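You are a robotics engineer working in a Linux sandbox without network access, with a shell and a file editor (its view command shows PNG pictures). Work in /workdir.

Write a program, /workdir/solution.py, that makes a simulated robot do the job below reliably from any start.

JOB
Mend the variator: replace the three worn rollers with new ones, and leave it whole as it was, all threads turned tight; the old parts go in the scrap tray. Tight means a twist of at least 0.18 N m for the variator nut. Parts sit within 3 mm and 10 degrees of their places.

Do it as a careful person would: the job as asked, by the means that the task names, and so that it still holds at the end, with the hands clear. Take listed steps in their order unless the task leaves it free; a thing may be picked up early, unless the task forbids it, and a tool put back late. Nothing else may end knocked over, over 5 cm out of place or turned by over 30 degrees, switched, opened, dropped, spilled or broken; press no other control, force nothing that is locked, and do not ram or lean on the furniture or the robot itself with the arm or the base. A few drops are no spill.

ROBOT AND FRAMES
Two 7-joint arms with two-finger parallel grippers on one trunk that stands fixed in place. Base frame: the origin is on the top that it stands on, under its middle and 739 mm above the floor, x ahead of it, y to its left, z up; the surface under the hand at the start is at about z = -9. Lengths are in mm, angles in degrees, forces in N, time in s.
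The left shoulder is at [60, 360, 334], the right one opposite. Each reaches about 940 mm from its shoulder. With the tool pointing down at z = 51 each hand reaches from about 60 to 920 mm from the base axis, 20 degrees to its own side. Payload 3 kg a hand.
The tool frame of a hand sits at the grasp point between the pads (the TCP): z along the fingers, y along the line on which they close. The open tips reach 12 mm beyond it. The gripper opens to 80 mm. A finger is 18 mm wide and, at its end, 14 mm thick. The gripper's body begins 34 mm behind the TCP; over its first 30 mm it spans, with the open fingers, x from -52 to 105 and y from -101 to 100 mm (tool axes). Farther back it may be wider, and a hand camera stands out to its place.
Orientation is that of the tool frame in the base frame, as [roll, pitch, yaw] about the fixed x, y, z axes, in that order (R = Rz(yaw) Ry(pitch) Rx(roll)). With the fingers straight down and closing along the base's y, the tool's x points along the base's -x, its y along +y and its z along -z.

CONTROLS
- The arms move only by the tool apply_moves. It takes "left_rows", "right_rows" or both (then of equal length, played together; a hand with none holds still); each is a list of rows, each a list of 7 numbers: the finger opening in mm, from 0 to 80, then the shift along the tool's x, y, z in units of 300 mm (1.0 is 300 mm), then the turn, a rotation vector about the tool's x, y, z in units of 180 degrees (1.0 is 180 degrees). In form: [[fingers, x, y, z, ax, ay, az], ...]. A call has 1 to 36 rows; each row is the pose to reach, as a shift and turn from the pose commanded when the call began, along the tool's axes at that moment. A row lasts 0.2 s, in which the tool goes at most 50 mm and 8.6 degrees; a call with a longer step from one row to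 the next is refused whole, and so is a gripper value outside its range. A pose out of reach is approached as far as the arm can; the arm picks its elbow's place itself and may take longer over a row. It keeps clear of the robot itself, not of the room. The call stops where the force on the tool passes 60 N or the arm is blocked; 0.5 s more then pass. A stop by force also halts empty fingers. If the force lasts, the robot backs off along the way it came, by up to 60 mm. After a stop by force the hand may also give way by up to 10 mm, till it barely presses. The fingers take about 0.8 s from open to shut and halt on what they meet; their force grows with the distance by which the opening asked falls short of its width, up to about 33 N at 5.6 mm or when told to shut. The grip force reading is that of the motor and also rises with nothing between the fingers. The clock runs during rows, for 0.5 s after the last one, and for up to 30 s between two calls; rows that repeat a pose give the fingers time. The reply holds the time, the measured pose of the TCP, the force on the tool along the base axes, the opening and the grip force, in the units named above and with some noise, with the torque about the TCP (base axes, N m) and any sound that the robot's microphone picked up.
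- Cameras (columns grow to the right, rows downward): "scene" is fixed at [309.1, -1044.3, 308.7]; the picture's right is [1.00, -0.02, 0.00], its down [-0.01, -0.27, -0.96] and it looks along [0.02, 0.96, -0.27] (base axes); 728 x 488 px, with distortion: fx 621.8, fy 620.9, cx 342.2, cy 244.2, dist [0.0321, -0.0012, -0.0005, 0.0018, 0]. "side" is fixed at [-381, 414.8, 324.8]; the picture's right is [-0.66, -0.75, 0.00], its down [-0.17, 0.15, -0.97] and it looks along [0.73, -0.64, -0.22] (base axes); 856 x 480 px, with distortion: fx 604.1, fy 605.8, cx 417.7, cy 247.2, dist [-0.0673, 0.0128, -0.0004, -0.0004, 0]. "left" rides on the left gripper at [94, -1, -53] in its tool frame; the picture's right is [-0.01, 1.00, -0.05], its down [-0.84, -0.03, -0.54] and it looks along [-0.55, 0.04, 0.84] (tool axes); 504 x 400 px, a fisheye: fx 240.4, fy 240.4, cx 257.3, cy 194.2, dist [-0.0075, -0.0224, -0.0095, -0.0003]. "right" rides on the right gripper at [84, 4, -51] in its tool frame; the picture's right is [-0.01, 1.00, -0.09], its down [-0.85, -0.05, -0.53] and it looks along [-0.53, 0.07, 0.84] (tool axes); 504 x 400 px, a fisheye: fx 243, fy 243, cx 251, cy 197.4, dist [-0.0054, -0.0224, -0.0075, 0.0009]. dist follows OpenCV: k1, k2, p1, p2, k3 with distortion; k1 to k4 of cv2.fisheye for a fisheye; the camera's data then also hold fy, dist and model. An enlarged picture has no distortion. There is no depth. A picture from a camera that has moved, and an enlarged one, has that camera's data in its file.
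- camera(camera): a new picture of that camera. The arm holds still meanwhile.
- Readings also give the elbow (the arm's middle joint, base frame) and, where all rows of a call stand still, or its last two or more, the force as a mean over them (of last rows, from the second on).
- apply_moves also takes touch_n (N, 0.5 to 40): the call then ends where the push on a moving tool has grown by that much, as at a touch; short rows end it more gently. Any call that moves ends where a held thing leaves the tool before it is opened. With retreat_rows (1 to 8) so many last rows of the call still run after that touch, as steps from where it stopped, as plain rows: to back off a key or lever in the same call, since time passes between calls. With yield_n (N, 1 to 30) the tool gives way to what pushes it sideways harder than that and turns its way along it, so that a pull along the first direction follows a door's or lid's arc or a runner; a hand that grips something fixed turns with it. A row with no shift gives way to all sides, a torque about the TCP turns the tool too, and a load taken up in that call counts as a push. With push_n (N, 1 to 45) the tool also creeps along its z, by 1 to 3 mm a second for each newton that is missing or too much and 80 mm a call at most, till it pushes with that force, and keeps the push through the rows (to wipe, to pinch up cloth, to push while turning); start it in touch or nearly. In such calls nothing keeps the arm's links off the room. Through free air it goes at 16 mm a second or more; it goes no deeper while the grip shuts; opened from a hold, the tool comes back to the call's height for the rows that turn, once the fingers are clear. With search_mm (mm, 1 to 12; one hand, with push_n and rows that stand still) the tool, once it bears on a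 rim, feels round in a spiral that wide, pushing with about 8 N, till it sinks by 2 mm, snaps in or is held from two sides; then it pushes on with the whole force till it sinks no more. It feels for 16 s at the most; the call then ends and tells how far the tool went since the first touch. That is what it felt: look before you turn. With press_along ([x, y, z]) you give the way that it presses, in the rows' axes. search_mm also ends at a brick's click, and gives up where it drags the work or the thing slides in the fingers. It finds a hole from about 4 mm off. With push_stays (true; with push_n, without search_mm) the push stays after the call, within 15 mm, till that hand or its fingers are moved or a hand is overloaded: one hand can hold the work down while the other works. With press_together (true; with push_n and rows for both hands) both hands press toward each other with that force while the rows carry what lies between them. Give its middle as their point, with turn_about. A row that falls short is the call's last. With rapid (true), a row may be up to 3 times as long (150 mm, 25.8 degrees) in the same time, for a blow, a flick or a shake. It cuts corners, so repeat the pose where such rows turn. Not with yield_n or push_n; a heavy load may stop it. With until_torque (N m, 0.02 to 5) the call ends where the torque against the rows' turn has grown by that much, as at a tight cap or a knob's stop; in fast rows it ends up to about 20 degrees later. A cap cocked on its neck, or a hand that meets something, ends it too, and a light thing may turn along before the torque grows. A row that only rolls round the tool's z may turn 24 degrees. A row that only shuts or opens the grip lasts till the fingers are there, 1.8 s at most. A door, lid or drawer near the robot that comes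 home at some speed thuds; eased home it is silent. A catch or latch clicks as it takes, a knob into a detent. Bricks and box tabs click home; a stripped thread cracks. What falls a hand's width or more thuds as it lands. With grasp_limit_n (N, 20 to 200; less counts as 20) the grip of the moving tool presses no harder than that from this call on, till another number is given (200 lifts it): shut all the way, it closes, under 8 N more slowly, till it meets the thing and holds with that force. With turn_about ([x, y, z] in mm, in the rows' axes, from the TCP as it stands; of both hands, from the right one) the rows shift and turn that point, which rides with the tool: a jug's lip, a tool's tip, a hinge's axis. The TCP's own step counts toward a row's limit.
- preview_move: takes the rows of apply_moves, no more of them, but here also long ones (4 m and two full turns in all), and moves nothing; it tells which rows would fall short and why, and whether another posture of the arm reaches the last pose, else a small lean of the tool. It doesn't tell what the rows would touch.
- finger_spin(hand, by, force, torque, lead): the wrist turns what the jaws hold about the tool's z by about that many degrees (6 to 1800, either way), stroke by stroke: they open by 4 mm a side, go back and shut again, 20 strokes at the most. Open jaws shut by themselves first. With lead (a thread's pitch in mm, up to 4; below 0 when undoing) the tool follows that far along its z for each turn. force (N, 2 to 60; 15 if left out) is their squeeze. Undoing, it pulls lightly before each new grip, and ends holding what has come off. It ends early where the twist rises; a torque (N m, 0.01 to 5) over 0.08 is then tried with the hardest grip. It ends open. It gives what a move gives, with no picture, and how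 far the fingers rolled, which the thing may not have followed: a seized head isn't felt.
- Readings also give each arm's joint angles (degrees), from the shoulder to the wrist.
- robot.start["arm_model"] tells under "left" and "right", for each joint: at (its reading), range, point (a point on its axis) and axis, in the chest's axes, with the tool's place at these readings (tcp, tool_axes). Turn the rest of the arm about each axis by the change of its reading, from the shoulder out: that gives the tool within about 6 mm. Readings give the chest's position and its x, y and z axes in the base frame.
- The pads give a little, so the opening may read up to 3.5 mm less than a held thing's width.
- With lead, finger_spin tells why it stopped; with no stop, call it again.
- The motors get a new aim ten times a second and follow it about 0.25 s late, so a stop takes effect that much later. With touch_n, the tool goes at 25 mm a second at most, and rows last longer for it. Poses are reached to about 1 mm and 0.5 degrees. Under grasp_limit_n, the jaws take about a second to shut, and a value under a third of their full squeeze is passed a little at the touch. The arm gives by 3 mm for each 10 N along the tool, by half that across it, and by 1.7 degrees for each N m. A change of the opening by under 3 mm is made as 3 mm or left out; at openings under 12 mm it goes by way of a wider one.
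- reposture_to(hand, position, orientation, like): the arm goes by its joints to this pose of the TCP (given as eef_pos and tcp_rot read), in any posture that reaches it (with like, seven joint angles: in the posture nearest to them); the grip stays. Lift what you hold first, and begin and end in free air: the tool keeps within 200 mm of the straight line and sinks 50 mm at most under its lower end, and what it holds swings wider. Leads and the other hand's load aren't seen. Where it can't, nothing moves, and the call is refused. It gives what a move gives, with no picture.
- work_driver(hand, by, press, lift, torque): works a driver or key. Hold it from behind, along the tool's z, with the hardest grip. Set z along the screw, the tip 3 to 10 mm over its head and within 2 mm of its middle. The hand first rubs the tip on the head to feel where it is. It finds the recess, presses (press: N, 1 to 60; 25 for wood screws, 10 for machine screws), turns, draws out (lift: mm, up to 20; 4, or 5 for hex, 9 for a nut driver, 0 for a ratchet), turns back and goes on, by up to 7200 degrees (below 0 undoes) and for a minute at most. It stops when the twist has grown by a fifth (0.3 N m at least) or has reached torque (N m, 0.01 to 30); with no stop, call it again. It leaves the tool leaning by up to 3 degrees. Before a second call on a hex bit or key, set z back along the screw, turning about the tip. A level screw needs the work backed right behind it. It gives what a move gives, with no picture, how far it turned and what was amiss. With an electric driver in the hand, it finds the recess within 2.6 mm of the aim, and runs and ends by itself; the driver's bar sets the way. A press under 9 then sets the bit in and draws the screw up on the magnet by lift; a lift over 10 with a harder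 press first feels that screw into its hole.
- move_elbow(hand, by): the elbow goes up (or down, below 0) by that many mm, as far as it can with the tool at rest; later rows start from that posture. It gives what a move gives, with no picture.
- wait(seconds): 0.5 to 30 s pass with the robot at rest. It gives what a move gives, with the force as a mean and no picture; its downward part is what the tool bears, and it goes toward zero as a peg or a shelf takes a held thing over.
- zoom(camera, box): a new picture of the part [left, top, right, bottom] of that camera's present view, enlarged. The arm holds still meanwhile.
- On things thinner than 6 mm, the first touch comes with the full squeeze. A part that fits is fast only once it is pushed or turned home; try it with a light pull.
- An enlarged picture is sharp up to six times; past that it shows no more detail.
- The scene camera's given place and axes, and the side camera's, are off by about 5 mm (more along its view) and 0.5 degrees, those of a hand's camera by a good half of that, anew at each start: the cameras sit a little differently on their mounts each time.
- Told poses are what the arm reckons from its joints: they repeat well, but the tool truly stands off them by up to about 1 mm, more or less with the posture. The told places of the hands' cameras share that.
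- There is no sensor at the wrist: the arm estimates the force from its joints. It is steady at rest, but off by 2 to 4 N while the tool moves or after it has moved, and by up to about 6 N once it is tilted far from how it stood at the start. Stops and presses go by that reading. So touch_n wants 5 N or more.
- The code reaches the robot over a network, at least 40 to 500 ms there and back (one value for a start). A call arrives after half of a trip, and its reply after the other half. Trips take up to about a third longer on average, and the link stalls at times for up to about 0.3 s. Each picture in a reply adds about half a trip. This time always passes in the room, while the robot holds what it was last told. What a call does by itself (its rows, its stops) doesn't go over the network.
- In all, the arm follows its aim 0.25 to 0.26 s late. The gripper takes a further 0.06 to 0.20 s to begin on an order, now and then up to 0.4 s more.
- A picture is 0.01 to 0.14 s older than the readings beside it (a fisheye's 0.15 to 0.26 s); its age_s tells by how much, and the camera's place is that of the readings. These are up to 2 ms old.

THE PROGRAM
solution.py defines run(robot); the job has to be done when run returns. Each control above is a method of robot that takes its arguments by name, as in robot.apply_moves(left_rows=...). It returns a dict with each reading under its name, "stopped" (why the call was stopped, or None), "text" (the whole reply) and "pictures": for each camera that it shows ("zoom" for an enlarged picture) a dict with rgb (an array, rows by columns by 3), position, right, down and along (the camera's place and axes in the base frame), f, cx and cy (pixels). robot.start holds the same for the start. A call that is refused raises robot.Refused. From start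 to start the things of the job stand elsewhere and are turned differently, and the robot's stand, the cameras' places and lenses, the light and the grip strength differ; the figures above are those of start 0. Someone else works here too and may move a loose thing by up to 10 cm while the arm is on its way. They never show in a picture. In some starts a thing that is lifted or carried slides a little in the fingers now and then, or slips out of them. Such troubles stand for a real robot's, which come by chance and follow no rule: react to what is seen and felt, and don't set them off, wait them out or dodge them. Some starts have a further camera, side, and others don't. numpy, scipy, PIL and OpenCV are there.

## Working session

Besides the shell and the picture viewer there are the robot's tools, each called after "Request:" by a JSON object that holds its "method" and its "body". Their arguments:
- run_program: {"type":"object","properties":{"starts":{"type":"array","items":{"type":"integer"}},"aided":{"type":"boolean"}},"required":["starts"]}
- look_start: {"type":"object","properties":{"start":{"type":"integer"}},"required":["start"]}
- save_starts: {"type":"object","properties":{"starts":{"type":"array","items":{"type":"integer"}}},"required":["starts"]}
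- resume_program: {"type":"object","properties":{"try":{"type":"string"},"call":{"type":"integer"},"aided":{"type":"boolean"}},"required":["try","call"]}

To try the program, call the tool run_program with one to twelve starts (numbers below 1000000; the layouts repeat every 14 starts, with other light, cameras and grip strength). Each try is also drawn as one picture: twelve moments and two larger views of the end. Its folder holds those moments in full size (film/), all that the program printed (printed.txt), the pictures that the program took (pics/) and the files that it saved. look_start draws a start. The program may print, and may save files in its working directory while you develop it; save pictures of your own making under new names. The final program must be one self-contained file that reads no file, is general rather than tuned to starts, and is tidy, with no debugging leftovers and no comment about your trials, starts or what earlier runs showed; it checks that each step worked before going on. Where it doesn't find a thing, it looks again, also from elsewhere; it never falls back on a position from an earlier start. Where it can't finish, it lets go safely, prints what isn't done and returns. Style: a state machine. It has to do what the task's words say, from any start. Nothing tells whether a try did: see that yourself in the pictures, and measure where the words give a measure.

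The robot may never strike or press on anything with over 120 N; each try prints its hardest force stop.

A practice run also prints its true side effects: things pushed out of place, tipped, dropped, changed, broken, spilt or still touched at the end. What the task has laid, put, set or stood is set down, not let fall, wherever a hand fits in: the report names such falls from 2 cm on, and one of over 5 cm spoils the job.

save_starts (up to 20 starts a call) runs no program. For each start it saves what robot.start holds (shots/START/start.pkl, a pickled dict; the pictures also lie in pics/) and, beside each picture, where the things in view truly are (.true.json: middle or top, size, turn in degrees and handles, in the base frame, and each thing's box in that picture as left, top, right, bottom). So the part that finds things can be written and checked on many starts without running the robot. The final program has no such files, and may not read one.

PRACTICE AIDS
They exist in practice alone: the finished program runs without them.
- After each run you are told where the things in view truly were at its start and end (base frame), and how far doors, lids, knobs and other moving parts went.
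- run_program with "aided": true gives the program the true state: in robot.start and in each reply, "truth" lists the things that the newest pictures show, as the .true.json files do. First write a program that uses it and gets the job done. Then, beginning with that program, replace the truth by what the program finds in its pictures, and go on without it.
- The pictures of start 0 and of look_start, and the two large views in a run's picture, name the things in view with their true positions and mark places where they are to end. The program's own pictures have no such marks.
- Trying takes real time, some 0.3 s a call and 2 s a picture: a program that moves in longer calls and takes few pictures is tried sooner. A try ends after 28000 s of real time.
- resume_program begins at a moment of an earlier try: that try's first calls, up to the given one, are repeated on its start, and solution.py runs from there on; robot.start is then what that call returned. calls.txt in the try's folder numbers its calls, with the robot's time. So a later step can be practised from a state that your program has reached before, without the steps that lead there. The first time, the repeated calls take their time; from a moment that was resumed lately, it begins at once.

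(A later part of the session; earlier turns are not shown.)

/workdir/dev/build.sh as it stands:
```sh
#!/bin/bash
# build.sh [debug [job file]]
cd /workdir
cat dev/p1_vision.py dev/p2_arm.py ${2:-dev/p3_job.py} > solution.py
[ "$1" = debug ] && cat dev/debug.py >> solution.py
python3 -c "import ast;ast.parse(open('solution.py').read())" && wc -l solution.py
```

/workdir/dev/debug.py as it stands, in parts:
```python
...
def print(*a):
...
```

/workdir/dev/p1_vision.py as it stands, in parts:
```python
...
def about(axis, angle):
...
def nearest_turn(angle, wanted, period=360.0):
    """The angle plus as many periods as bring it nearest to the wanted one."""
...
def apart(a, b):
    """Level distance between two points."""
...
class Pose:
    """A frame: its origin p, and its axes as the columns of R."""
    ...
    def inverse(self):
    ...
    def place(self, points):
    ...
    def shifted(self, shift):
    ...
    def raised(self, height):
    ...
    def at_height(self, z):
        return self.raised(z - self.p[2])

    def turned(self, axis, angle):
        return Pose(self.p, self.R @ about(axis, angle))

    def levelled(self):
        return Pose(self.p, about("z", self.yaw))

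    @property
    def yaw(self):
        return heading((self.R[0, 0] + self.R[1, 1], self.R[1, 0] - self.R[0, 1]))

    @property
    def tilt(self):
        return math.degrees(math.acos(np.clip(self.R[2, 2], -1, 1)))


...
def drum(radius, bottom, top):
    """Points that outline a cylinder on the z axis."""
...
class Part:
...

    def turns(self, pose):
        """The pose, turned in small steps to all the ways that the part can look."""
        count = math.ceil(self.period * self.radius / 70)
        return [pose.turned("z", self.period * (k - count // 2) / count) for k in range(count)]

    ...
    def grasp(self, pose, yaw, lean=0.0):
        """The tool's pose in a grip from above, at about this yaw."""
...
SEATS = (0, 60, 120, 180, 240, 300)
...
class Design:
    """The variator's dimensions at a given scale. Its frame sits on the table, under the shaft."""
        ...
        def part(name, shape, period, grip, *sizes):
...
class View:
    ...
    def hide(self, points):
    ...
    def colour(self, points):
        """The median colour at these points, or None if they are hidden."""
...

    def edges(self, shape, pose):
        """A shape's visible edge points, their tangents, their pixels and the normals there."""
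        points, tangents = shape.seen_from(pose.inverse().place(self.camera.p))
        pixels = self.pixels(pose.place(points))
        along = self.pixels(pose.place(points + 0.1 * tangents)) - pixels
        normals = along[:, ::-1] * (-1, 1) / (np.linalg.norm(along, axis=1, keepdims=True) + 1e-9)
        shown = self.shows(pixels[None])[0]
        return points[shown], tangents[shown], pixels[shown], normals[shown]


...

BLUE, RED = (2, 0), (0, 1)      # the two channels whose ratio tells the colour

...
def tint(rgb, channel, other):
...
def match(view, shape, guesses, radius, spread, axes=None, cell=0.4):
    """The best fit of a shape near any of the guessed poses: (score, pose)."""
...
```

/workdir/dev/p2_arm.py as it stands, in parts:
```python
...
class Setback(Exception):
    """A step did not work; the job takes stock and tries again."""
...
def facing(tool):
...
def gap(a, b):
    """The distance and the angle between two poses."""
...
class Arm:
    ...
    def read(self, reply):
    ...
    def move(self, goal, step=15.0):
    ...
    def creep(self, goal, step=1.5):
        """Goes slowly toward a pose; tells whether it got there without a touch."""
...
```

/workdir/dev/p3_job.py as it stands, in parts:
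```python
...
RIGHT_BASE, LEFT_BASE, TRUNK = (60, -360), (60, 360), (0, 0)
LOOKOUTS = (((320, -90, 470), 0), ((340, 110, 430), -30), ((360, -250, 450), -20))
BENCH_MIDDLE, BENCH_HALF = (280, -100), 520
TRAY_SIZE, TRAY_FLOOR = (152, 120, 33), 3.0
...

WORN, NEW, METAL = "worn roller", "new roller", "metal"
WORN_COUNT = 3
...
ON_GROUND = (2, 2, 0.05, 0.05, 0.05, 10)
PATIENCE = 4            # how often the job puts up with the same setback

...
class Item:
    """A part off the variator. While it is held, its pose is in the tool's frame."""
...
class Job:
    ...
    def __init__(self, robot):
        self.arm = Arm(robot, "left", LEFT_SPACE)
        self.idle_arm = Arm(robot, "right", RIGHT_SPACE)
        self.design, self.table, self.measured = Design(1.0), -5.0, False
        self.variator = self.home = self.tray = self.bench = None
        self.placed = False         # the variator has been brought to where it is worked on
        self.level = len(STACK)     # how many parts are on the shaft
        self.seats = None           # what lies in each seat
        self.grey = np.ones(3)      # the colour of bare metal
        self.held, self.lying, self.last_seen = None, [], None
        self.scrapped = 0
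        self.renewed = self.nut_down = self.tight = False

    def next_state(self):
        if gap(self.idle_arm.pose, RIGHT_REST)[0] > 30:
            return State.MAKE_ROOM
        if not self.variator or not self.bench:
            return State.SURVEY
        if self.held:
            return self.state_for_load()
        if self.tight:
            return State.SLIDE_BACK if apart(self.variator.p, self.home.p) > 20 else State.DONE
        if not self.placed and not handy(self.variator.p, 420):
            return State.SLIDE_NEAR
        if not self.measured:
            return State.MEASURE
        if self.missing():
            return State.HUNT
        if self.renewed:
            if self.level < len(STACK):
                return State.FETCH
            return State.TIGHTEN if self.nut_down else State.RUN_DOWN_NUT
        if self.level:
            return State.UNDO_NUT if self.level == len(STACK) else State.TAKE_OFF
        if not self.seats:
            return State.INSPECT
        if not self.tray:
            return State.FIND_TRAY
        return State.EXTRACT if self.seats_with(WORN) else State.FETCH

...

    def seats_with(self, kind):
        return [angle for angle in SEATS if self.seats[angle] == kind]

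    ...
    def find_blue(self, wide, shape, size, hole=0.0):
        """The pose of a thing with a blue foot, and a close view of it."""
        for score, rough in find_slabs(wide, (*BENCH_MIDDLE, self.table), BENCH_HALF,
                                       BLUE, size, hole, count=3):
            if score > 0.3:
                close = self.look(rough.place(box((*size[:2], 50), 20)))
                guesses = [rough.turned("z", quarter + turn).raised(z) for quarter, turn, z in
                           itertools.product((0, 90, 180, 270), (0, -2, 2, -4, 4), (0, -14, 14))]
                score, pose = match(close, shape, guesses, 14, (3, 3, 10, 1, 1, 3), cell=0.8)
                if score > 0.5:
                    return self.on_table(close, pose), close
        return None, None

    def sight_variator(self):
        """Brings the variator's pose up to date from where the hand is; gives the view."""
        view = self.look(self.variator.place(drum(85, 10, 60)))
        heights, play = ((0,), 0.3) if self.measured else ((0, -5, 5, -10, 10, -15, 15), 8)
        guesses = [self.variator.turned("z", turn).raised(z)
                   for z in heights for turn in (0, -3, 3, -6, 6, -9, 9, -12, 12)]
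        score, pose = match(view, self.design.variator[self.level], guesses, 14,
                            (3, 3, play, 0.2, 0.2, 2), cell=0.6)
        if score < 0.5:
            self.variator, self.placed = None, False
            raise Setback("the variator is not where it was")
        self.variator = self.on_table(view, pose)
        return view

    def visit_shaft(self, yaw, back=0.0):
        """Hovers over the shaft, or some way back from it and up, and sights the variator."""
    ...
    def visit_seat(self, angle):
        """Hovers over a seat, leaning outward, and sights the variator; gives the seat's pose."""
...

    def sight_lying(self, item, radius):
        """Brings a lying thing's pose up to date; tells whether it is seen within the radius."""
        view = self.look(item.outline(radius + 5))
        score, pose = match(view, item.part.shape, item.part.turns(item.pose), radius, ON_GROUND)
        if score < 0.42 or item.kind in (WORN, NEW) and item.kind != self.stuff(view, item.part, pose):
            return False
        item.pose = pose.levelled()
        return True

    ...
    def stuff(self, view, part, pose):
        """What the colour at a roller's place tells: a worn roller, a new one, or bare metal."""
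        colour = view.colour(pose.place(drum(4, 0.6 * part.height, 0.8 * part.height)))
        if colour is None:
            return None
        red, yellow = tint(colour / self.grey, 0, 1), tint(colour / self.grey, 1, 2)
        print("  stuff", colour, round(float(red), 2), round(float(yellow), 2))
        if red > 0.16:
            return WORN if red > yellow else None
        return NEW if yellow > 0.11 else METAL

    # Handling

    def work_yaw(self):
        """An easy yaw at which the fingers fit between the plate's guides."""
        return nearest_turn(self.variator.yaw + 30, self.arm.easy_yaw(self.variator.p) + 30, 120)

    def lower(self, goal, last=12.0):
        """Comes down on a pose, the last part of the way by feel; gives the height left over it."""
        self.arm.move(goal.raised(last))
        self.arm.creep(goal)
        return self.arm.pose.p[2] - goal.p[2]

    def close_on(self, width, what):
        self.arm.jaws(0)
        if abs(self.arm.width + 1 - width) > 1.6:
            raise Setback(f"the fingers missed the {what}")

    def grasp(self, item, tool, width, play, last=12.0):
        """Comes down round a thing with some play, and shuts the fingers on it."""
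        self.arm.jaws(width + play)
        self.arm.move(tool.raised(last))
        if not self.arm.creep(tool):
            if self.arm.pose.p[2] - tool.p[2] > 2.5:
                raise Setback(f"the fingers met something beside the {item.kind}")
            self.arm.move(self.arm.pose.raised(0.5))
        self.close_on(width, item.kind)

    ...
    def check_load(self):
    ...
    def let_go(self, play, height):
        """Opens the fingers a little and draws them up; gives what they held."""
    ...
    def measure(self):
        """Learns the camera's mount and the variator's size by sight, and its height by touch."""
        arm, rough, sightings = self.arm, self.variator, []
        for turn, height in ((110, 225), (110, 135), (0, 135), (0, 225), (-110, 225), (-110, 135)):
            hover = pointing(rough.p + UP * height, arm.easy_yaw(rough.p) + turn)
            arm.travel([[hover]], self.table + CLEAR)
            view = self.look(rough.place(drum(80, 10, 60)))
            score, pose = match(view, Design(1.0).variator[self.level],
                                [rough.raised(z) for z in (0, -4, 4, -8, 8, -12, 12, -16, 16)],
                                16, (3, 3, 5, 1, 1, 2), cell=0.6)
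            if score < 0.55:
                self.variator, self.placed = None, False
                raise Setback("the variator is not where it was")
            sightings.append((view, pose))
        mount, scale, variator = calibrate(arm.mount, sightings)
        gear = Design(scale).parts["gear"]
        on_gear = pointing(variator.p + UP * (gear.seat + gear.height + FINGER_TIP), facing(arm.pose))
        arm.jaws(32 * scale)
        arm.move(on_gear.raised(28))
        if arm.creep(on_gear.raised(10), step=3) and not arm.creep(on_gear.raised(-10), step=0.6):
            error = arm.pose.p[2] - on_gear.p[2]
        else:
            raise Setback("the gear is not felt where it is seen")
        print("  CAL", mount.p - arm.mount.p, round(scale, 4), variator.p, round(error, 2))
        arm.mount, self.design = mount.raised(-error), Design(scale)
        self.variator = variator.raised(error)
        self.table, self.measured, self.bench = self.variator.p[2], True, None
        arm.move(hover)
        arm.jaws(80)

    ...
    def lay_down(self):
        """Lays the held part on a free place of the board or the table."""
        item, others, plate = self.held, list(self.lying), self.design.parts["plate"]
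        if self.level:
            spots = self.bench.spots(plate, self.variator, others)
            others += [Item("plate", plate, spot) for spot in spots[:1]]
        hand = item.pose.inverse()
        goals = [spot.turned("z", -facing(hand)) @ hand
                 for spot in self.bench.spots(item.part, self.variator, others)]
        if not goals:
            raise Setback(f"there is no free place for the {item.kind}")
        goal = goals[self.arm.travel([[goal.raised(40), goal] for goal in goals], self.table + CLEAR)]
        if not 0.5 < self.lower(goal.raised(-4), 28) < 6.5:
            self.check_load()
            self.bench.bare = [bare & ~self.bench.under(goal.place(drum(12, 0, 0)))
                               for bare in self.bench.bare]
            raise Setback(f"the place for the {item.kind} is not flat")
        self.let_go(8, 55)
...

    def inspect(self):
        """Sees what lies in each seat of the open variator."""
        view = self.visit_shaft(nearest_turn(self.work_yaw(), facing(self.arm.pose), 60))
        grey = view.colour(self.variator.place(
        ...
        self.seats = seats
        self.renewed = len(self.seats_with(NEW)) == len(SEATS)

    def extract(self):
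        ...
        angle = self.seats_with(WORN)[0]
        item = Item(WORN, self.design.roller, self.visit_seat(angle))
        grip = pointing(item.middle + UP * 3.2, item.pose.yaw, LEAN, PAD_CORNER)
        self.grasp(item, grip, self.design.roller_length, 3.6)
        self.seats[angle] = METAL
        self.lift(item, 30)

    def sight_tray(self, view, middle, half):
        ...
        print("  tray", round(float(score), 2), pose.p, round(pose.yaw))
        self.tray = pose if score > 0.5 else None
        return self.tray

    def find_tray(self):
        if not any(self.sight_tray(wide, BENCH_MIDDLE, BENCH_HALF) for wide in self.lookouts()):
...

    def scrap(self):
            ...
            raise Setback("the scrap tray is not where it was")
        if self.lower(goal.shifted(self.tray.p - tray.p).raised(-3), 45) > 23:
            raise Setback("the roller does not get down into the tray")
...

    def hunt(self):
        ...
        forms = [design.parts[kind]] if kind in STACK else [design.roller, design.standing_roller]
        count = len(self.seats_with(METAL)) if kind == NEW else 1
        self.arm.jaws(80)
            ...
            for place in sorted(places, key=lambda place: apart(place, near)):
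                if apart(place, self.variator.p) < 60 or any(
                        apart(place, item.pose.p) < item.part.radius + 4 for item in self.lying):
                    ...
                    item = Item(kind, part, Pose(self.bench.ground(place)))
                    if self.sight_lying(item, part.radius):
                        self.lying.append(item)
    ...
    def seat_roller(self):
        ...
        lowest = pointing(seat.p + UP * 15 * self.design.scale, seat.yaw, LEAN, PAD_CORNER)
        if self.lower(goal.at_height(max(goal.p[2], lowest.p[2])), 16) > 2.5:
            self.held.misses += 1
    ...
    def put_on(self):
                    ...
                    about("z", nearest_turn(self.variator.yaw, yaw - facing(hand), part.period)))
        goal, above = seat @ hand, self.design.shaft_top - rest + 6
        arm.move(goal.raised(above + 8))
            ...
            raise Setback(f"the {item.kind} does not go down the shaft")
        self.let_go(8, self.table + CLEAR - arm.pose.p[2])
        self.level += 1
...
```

```bash
cd /workdir && python3 - <<'E'
p='dev/p1_vision.py'; s=open(p).read()
s=s.replace('''    def edges(self, shape, pose):''','''    def at_any_size(self, pose):
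        """Poses along the line of sight, for a thing whose true size is not known yet."""
        return [pose.shifted((pose.p - self.camera.p) * percent / 100)
                for percent in (4, 2, 6, 0, 8, -2, 10, -4, 12)]

    def edges(self, shape, pose):''')
open(p,'w').write(s)

p='dev/p3_job.py'; s=open(p).read()
def rep(a,b,n=1):
    global s
    assert s.count(a)>=1,a
    s=s.replace(a,b)
def cut(a,b,new):
    global s
    i=s.index(a); j=s.index(b,i); s=s[:i]+new+s[j:]
rep("((360, -250, 450), -20))","((330, -230, 380), -10))")
cut("                guesses = [rough.turned(\"z\", quarter + turn)","                score, pose = match(close",'''                guesses = [guess.turned("z", quarter + turn) for guess in close.at_any_size(rough)
                           for quarter in (0, 90, 180, 270) for turn in (0, -2, 2, -4, 4)]
''')
cut("        heights, play = ((0,), 0.3)","        score, pose = match(view, self.design.variator",'''        places, play = ([self.variator], 0.3) if self.measured else (view.at_any_size(self.variator), 8)
        guesses = [place.turned("z", turn) for place in places for turn in range(-12, 13, 2)]
''')
cut("            score, pose = match(view, Design(1.0).variator","            if score < 0.55",'''            score, pose = match(view, self.design.variator[self.level], view.at_any_size(rough),
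                                16, (3, 3, 5, 1, 1, 2), cell=0.6)
''')
cut("        red, yellow = tint(colour / self.grey","    # Handling",'''        red, yellow = (tint(colour, *pair) - tint(self.cream, *pair) for pair in (RED, YELLOW))
        print("  stuff", colour, round(float(red), 2), round(float(yellow), 2))
        if red > 0.12:
            return WORN if red > yellow else None
        creamy = colour[1] > 0.5 * self.cream[1] and (yellow > -0.08 or colour[1] > 240)
        return NEW if creamy else None

''')
rep('''"""What the colour at a roller's place tells: a worn roller, a new one, or bare metal."""''','''"""What the colour at a roller's place tells: a worn roller, a new one, or none."""''')
rep("        self.grey = np.ones(3)      # the colour of bare metal","        self.cream = None           # the colour of a good roller")
rep('WORN, NEW, METAL = "worn roller", "new roller", "metal"','WORN, NEW, ASKEW = "worn roller", "new roller", "roller that lies askew"')
cut("        view = self.visit_shaft(nearest_turn(self.work_yaw()","        self.renewed = len",'''        yaw, roller = nearest_turn(self.work_yaw(), facing(self.arm.pose), 60), self.design.roller
        seats = dict.fromkeys(SEATS, ASKEW)
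        for turn in (0, 60, -60):
            view = self.visit_shaft(yaw + turn)
            view.hide(self.variator.place(drum(7, 50, self.design.shaft_top)))
            places = {angle: self.variator @ self.design.seat(angle)
                      for angle in SEATS if seats[angle] == ASKEW}
            if self.cream is None:
                colours = [view.colour(seat.place(roller.patch)) for seat in places.values()]
                self.cream = np.median(sorted(colours, key=sum)[WORN_COUNT:], axis=0)
            for angle, seat in places.items():
                seats[angle] = self.stuff(view, roller, seat)
                if seats[angle] == NEW:
                    score, pose = match(view, roller.shape, [seat], 3, ON_GROUND)
                    if score < 0.42 or apart(pose.p, seat.p) > 2.5 or gap(pose, seat)[1] > 9:
                        seats[angle] = ASKEW
            if ASKEW not in seats.values():
                break
        self.seats = seats
''')
rep("pose.place(drum(4, 0.6 * part.height, 0.8 * part.height))","pose.place(part.patch)")
s=s.replace("self.seats_with(METAL)","self.seats_with(None)").replace("self.seats[angle] = METAL","self.seats[angle] = None")
rep('''    def seats_with(self, kind):
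        return [angle for angle in SEATS if self.seats[angle] == kind]''','''    def seats_with(self, *kinds):
        return [angle for angle in SEATS if self.seats[angle] in kinds]''')
s=s.replace("self.seats_with(WORN)","self.seats_with(WORN, ASKEW)")
rep('''        item = Item(WORN, self.design.roller, self.visit_seat(angle))''','''        kind, play = (WORN, 3.6) if self.seats[angle] == WORN else (NEW, 8)
        item = Item(kind, self.design.roller, self.visit_seat(angle))''')
rep("self.grasp(item, grip, self.design.roller_length, 3.6)","self.grasp(item, grip, self.design.roller_length, play, 16)")
cut("    def lower(self","    def close_on",'''    def lower(self, goal, last, stage=4.0):
        """Comes down on a pose and gives the height that is left over it.

        The last part of the way goes by feel, in stages that take out the arm's drift.
        """
        self.arm.move(goal.raised(last))
        for height in np.linspace(last, 0, math.ceil(last / stage) + 1)[1:]:
            if not self.arm.creep(goal.raised(height)):
                break
        return self.arm.pose.p[2] - goal.p[2]

    def insert(self, goal, last, slack, nudges):
        """Lowers the load to within some slack of a pose; where it sticks, tries a little aside."""
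        for x, y, turn in ((0, 0, 0), *nudges):
            left = self.lower(goal @ Pose((x, y, 0), about("z", turn)), last)
            self.check_load()
            if left <= slack:
                return
            last = left + 5
        self.held.misses += 1
        raise Setback(f"the {self.held.kind} does not go into its place")

''')
cut('''        self.arm.move(tool.raised(last))
        if not self.arm.creep(tool)''',"        self.close_on(width, item.kind)",'''        left = self.lower(tool, last, last / 3)
        if left > 2.5:
            raise Setback(f"the fingers met something beside the {item.kind}")
''')
rep("self.lower(goal.raised(-4), 28) <","self.lower(goal.raised(-4), 28, 28) <")
rep(".raised(-3), 45) > 23",".raised(-3), 45, 45) > 23")
cut("        if self.lower(goal.at_height(max(goal.p[2], lowest","        self.seats = None",'''        self.insert(goal.at_height(max(goal.p[2], lowest.p[2])), 16, 1.8, SIDEWAYS)
''')
cut("        goal, above = seat @ hand","        self.let_go(8, self.table",'''        goal = seat @ hand
        entry = goal.raised(self.design.shaft_top - 5 - rest)
        self.insert(entry, 18, 3.4, AROUND)
        if item.kind != "nut":
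            self.insert(goal.raised(-1.5), arm.pose.p[2] - goal.p[2] + 1.5, 2.8, TURNED)
''')
rep("PATIENCE =",'''SIDEWAYS = ((0, 0.9, 0), (0, -0.9, 0))      # nudges: along the tool's x and y, and about its z
AROUND = ((1.6, 0, 0), (-1.6, 0, 0), (0, 1.6, 0), (0, -1.6, 0))
TURNED = ((0, 0, 1), (0, 0, -1), (0, 0, 2), (0, 0, -2))
PATIENCE =''')
# hunt: tray counting
rep('''                if apart(place, self.variator.p) < 60 or any(''','''                if apart(place, self.variator.p) < 60 or self.in_tray(place) or any(''')
rep('''    def find_tray(self):''','''    def in_tray(self, place):
        return self.tray and all(abs(self.tray.inverse().place(place)[:2]) < np.divide(TRAY_SIZE[:2], 2))

    def find_tray(self):''')
rep("                    if self.sight_lying(item, part.radius):","                    if self.sight_lying(item, part.radius, 0.55):")
rep("def sight_lying(self, item, radius):","def sight_lying(self, item, radius, least=0.42):")
rep("if score < 0.42 or item.kind in","if score < least or item.kind in")
rep("self.tray = pose if score > 0.5 else None","self.tray = pose if score > 0.57 else None")
open(p,'w').write(s)
p='dev/p1_vision.py'; s=open(p).read()
rep("BLUE, RED = (2, 0), (0, 1)      #","BLUE, RED, YELLOW = (2, 0), (0, 1), (1, 2)      #")
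rep('''    def turns(self, pose):''','''    @property
    def patch(self):
        """Points at which its colour is taken."""
        return drum(4, 0.6 * self.height, 0.8 * self.height)

    def turns(self, pose):''')
open(p,'w').write(s)
E
dev/build.sh debug
```

```text
1599 solution.py
```

Request:
{"method": "run_program", "body": {"starts": [2,11,12], "aided": true}}

```text
start 2: the program ran to its end; ended at 971 s after 595 calls; force stops 0; side effects: none; picture: runs/016_start2/film.png
truly, at the start (base frame, mm): variator pulley middle [303.0, -273.0, 37.0], turned -140.0 degrees; cream roller middle [280.0, -293.0, 36.0], turned -140.0 degrees; cream roller middle [247.0, 66.0, 10.0], turned -173.0 degrees; cream roller middle [249.0, 37.0, 10.0], turned -163.0 degrees; cream roller middle [242.0, 112.0, 10.0], turned -173.0 degrees; ramp plate middle [303.0, -273.0, 50.0], turned -140.0 degrees; starter gear middle [303.0, -273.0, 62.0], turned -140.0 degrees; thick washer middle [303.0, -273.0, 69.0], turned -140.0 degrees; variator nut middle [303.0, -273.0, 75.0], turned -140.0 degrees; worn roller middle [309.0, -304.0, 36.0], turned -80.0 degrees; scrap tray top [380.0, -498.0, -4.0], turned -93.0 degrees; variator leaflet middle [586.0, -221.0, 134.0], turned -86.0 degrees; black rag middle [564.0, 69.0, 10.0], its own corners [[620.0, 109.0, 5.0], [574.0, 100.0, -7.0], [599.0, 75.0, 17.0], [611.0, 60.0, -7.0]], 23% lying open; scrap tray middle [380.0, -498.0, 9.0], turned -93.0 degrees; red towel middle [595.0, -585.0, 13.0], its own corners [[608.0, -586.0, -6.0], [491.0, -529.0, -4.0], [561.0, -654.0, -3.0], [665.0, -597.0, -7.0]], 20% lying open; blue roller board middle [329.0, 47.0, 2.0], turned -83.0 degrees
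truly, at the end (base frame, mm): variator pulley middle [355.0, -222.0, 37.0], turned -141.0 degrees; cream roller middle [331.0, -242.0, 36.0], turned -141.0 degrees; cream roller middle [326.0, -210.0, 36.0], turned -21.0 degrees; cream roller middle [350.0, -191.0, 36.0], turned -81.0 degrees; cream roller middle [360.0, -252.0, 36.0], turned 99.0 degrees; ramp plate middle [355.0, -222.0, 50.0], turned -141.0 degrees; starter gear middle [355.0, -222.0, 62.0], turned -116.0 degrees; thick washer middle [413.0, -75.0, -5.0], turned -116.0 degrees; variator nut middle [335.0, -91.0, -3.0], turned 140.0 degrees; worn roller middle [362.0, -467.0, 6.0], turned 109.0 degrees; worn roller middle [369.0, -490.0, 6.0], turned -70.0 degrees; worn roller middle [383.0, -445.0, 3.0], turned -130.0 degrees; scrap tray top [380.0, -498.0, -4.0], turned -93.0 degrees; blue roller board middle [329.0, 47.0, 2.0], turned -83.0 degrees; variator leaflet middle [591.0, -222.0, 134.0], turned -87.0 degrees; black rag middle [564.0, 69.0, 10.0], its own corners [[620.0, 109.0, 5.0], [574.0, 100.0, -7.0], [599.0, 75.0, 17.0], [611.0, 60.0, -7.0]], 23% lying open
Not done: not back on the shaft: washer, nut; the nut is not tightened.

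start 11: the program ran to its end; ended at 469 s after 252 calls; force stops 0; side effects: none; picture: runs/016_start11/film.png
truly, at the start (base frame, mm): variator pulley middle [160.0, -135.0, 40.0], turned -87.0 degrees; cream roller middle [212.0, 229.0, 13.0], turned -175.0 degrees; cream roller middle [216.0, 182.0, 13.0], turned -175.0 degrees; cream roller middle [201.0, 138.0, 13.0], turned -170.0 degrees; ramp plate middle [160.0, -135.0, 53.0], turned -87.0 degrees; starter gear middle [160.0, -135.0, 65.0], turned -87.0 degrees; thick washer middle [160.0, -135.0, 72.0], turned -87.0 degrees; variator nut middle [160.0, -135.0, 81.0], turned 43.0 degrees; scrap tray top [355.0, -344.0, -1.0], turned -91.0 degrees; variator leaflet middle [589.0, -73.0, 132.0], turned -88.0 degrees; scrap tray middle [355.0, -344.0, 12.0], turned -91.0 degrees; black rag middle [543.0, 209.0, 12.0], its own corners [[595.0, 254.0, 7.0], [550.0, 240.0, -5.0], [577.0, 218.0, 19.0], [591.0, 204.0, -5.0]], 23% lying open; red towel middle [639.0, -439.0, 15.0], its own corners [[652.0, -439.0, -4.0], [530.0, -393.0, -2.0], [611.0, -510.0, -1.0], [710.0, -444.0, -4.0]], 20% lying open
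truly, at the end (base frame, mm): variator pulley middle [231.0, -86.0, 40.0], turned -77.0 degrees; cream roller middle [238.0, -116.0, 38.0], turned -77.0 degrees; cream roller middle [212.0, 229.0, 13.0], turned -175.0 degrees; cream roller middle [254.0, -65.0, 38.0], turned 43.0 degrees; cream roller middle [216.0, 182.0, 13.0], turned -175.0 degrees; cream roller middle [202.0, -77.0, 38.0], turned 163.0 degrees; cream roller middle [201.0, 138.0, 13.0], turned -170.0 degrees; ramp plate middle [398.0, -53.0, 3.0], turned -101.0 degrees; starter gear middle [347.0, 97.0, 8.0], turned -113.0 degrees; thick washer middle [363.0, 36.0, -3.0], turned -107.0 degrees; variator nut middle [248.0, 82.0, 8.0], turned -40.0 degrees; worn roller middle [354.0, -383.0, 8.0], turned 113.0 degrees; worn roller middle [355.0, -351.0, 8.0], turned 112.0 degrees; worn roller middle [209.0, -107.0, 38.0], turned -137.0 degrees; scrap tray top [355.0, -344.0, -1.0], turned -91.0 degrees; variator leaflet middle [589.0, -73.0, 132.0], turned -88.0 degrees
Not done: the worn rollers are not all in the scrap tray; the new rollers are not all in their seats; not back on the shaft: plate, gear, washer, nut; the nut is not tightened.

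start 12: the program ran to its end; ended at 769 s after 542 calls; force stops 0; side effects: none; picture: runs/016_start12/film.png
truly, at the start (base frame, mm): variator pulley middle [280.0, -88.0, 42.0], turned -117.0 degrees; cream roller middle [240.0, 260.0, 16.0], turned 166.0 degrees; cream roller middle [229.0, 215.0, 16.0], turned -10.0 degrees; cream roller middle [251.0, 305.0, 16.0], turned 166.0 degrees; ramp plate middle [280.0, -88.0, 55.0], turned -117.0 degrees; starter gear middle [280.0, -88.0, 67.0], turned -117.0 degrees; thick washer middle [280.0, -88.0, 74.0], turned -117.0 degrees; variator nut middle [280.0, -88.0, 83.0], turned 170.0 degrees; scrap tray top [324.0, -326.0, 2.0], turned -64.0 degrees; variator leaflet middle [603.0, -18.0, 122.0], turned -94.0 degrees; black rag middle [544.0, 287.0, 15.0], its own corners [[600.0, 326.0, 10.0], [554.0, 317.0, -1.0], [579.0, 293.0, 22.0], [590.0, 277.0, -1.0]], 23% lying open; red towel middle [568.0, -367.0, 18.0], its own corners [[581.0, -369.0, -1.0], [465.0, -310.0, 1.0], [533.0, -436.0, 2.0], [638.0, -381.0, -1.0]], 20% lying open; blue roller board middle [310.0, 214.0, 7.0], turned -104.0 degrees; scrap tray middle [324.0, -326.0, 15.0], turned -64.0 degrees
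truly, at the end (base frame, mm): variator pulley middle [280.0, -87.0, 42.0], turned -117.0 degrees; cream roller middle [266.0, -115.0, 41.0], turned -117.0 degrees; cream roller middle [297.0, -113.0, 41.0], turned -57.0 degrees; cream roller middle [293.0, -60.0, 41.0], turned -117.0 degrees; cream roller middle [310.0, -86.0, 41.0], turned 3.0 degrees; cream roller middle [264.0, -62.0, 41.0], turned 123.0 degrees; cream roller middle [249.0, -89.0, 41.0], turned 3.0 degrees; ramp plate middle [192.0, 58.0, 6.0], turned -105.0 degrees; starter gear middle [442.0, -155.0, 2.0], turned -53.0 degrees; thick washer middle [356.0, 5.0, 0.0], turned -148.0 degrees; variator nut middle [294.0, 44.0, 3.0], turned -160.0 degrees; worn roller middle [312.0, -302.0, 11.0], turned 110.0 degrees; worn roller middle [337.0, -355.0, 11.0], turned 111.0 degrees; worn roller middle [322.0, -329.0, 11.0], turned 111.0 degrees; scrap tray top [324.0, -327.0, 2.0], turned -65.0 degrees; blue roller board middle [310.0, 214.0, 7.0], turned -104.0 degrees
Not done: not back on the shaft: plate, gear, washer, nut; the nut is not tightened.
```

```bash
cd /workdir && wc -l dev/*.py && cat dev/lg.sh
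```

```text
   37 dev/base.py
   79 dev/debug.py
  101 dev/geo_fit.py
   15 dev/kin.py
   13 dev/mont.py
  529 dev/p1_vision.py
  189 dev/p2_arm.py
  802 dev/p3_job.py
   11 dev/show.py
   32 dev/t_common.py
   14 dev/t_seat.py
   17 dev/vis0.py
   25 dev/x_reach.py
   60 dev/x_survey.py
 1924 total
#!/bin/bash
# lg.sh RUN : states, setbacks and matches, compact
grep -v -E '^  #[0-9]+ (l|r) |preview' /workdir/runs/$1/log.txt | sed -E 's/ \([0-9.]+s\)//; s/ +/ /g; s/\[ /[/g; s/sight_//; s/score //' 
```

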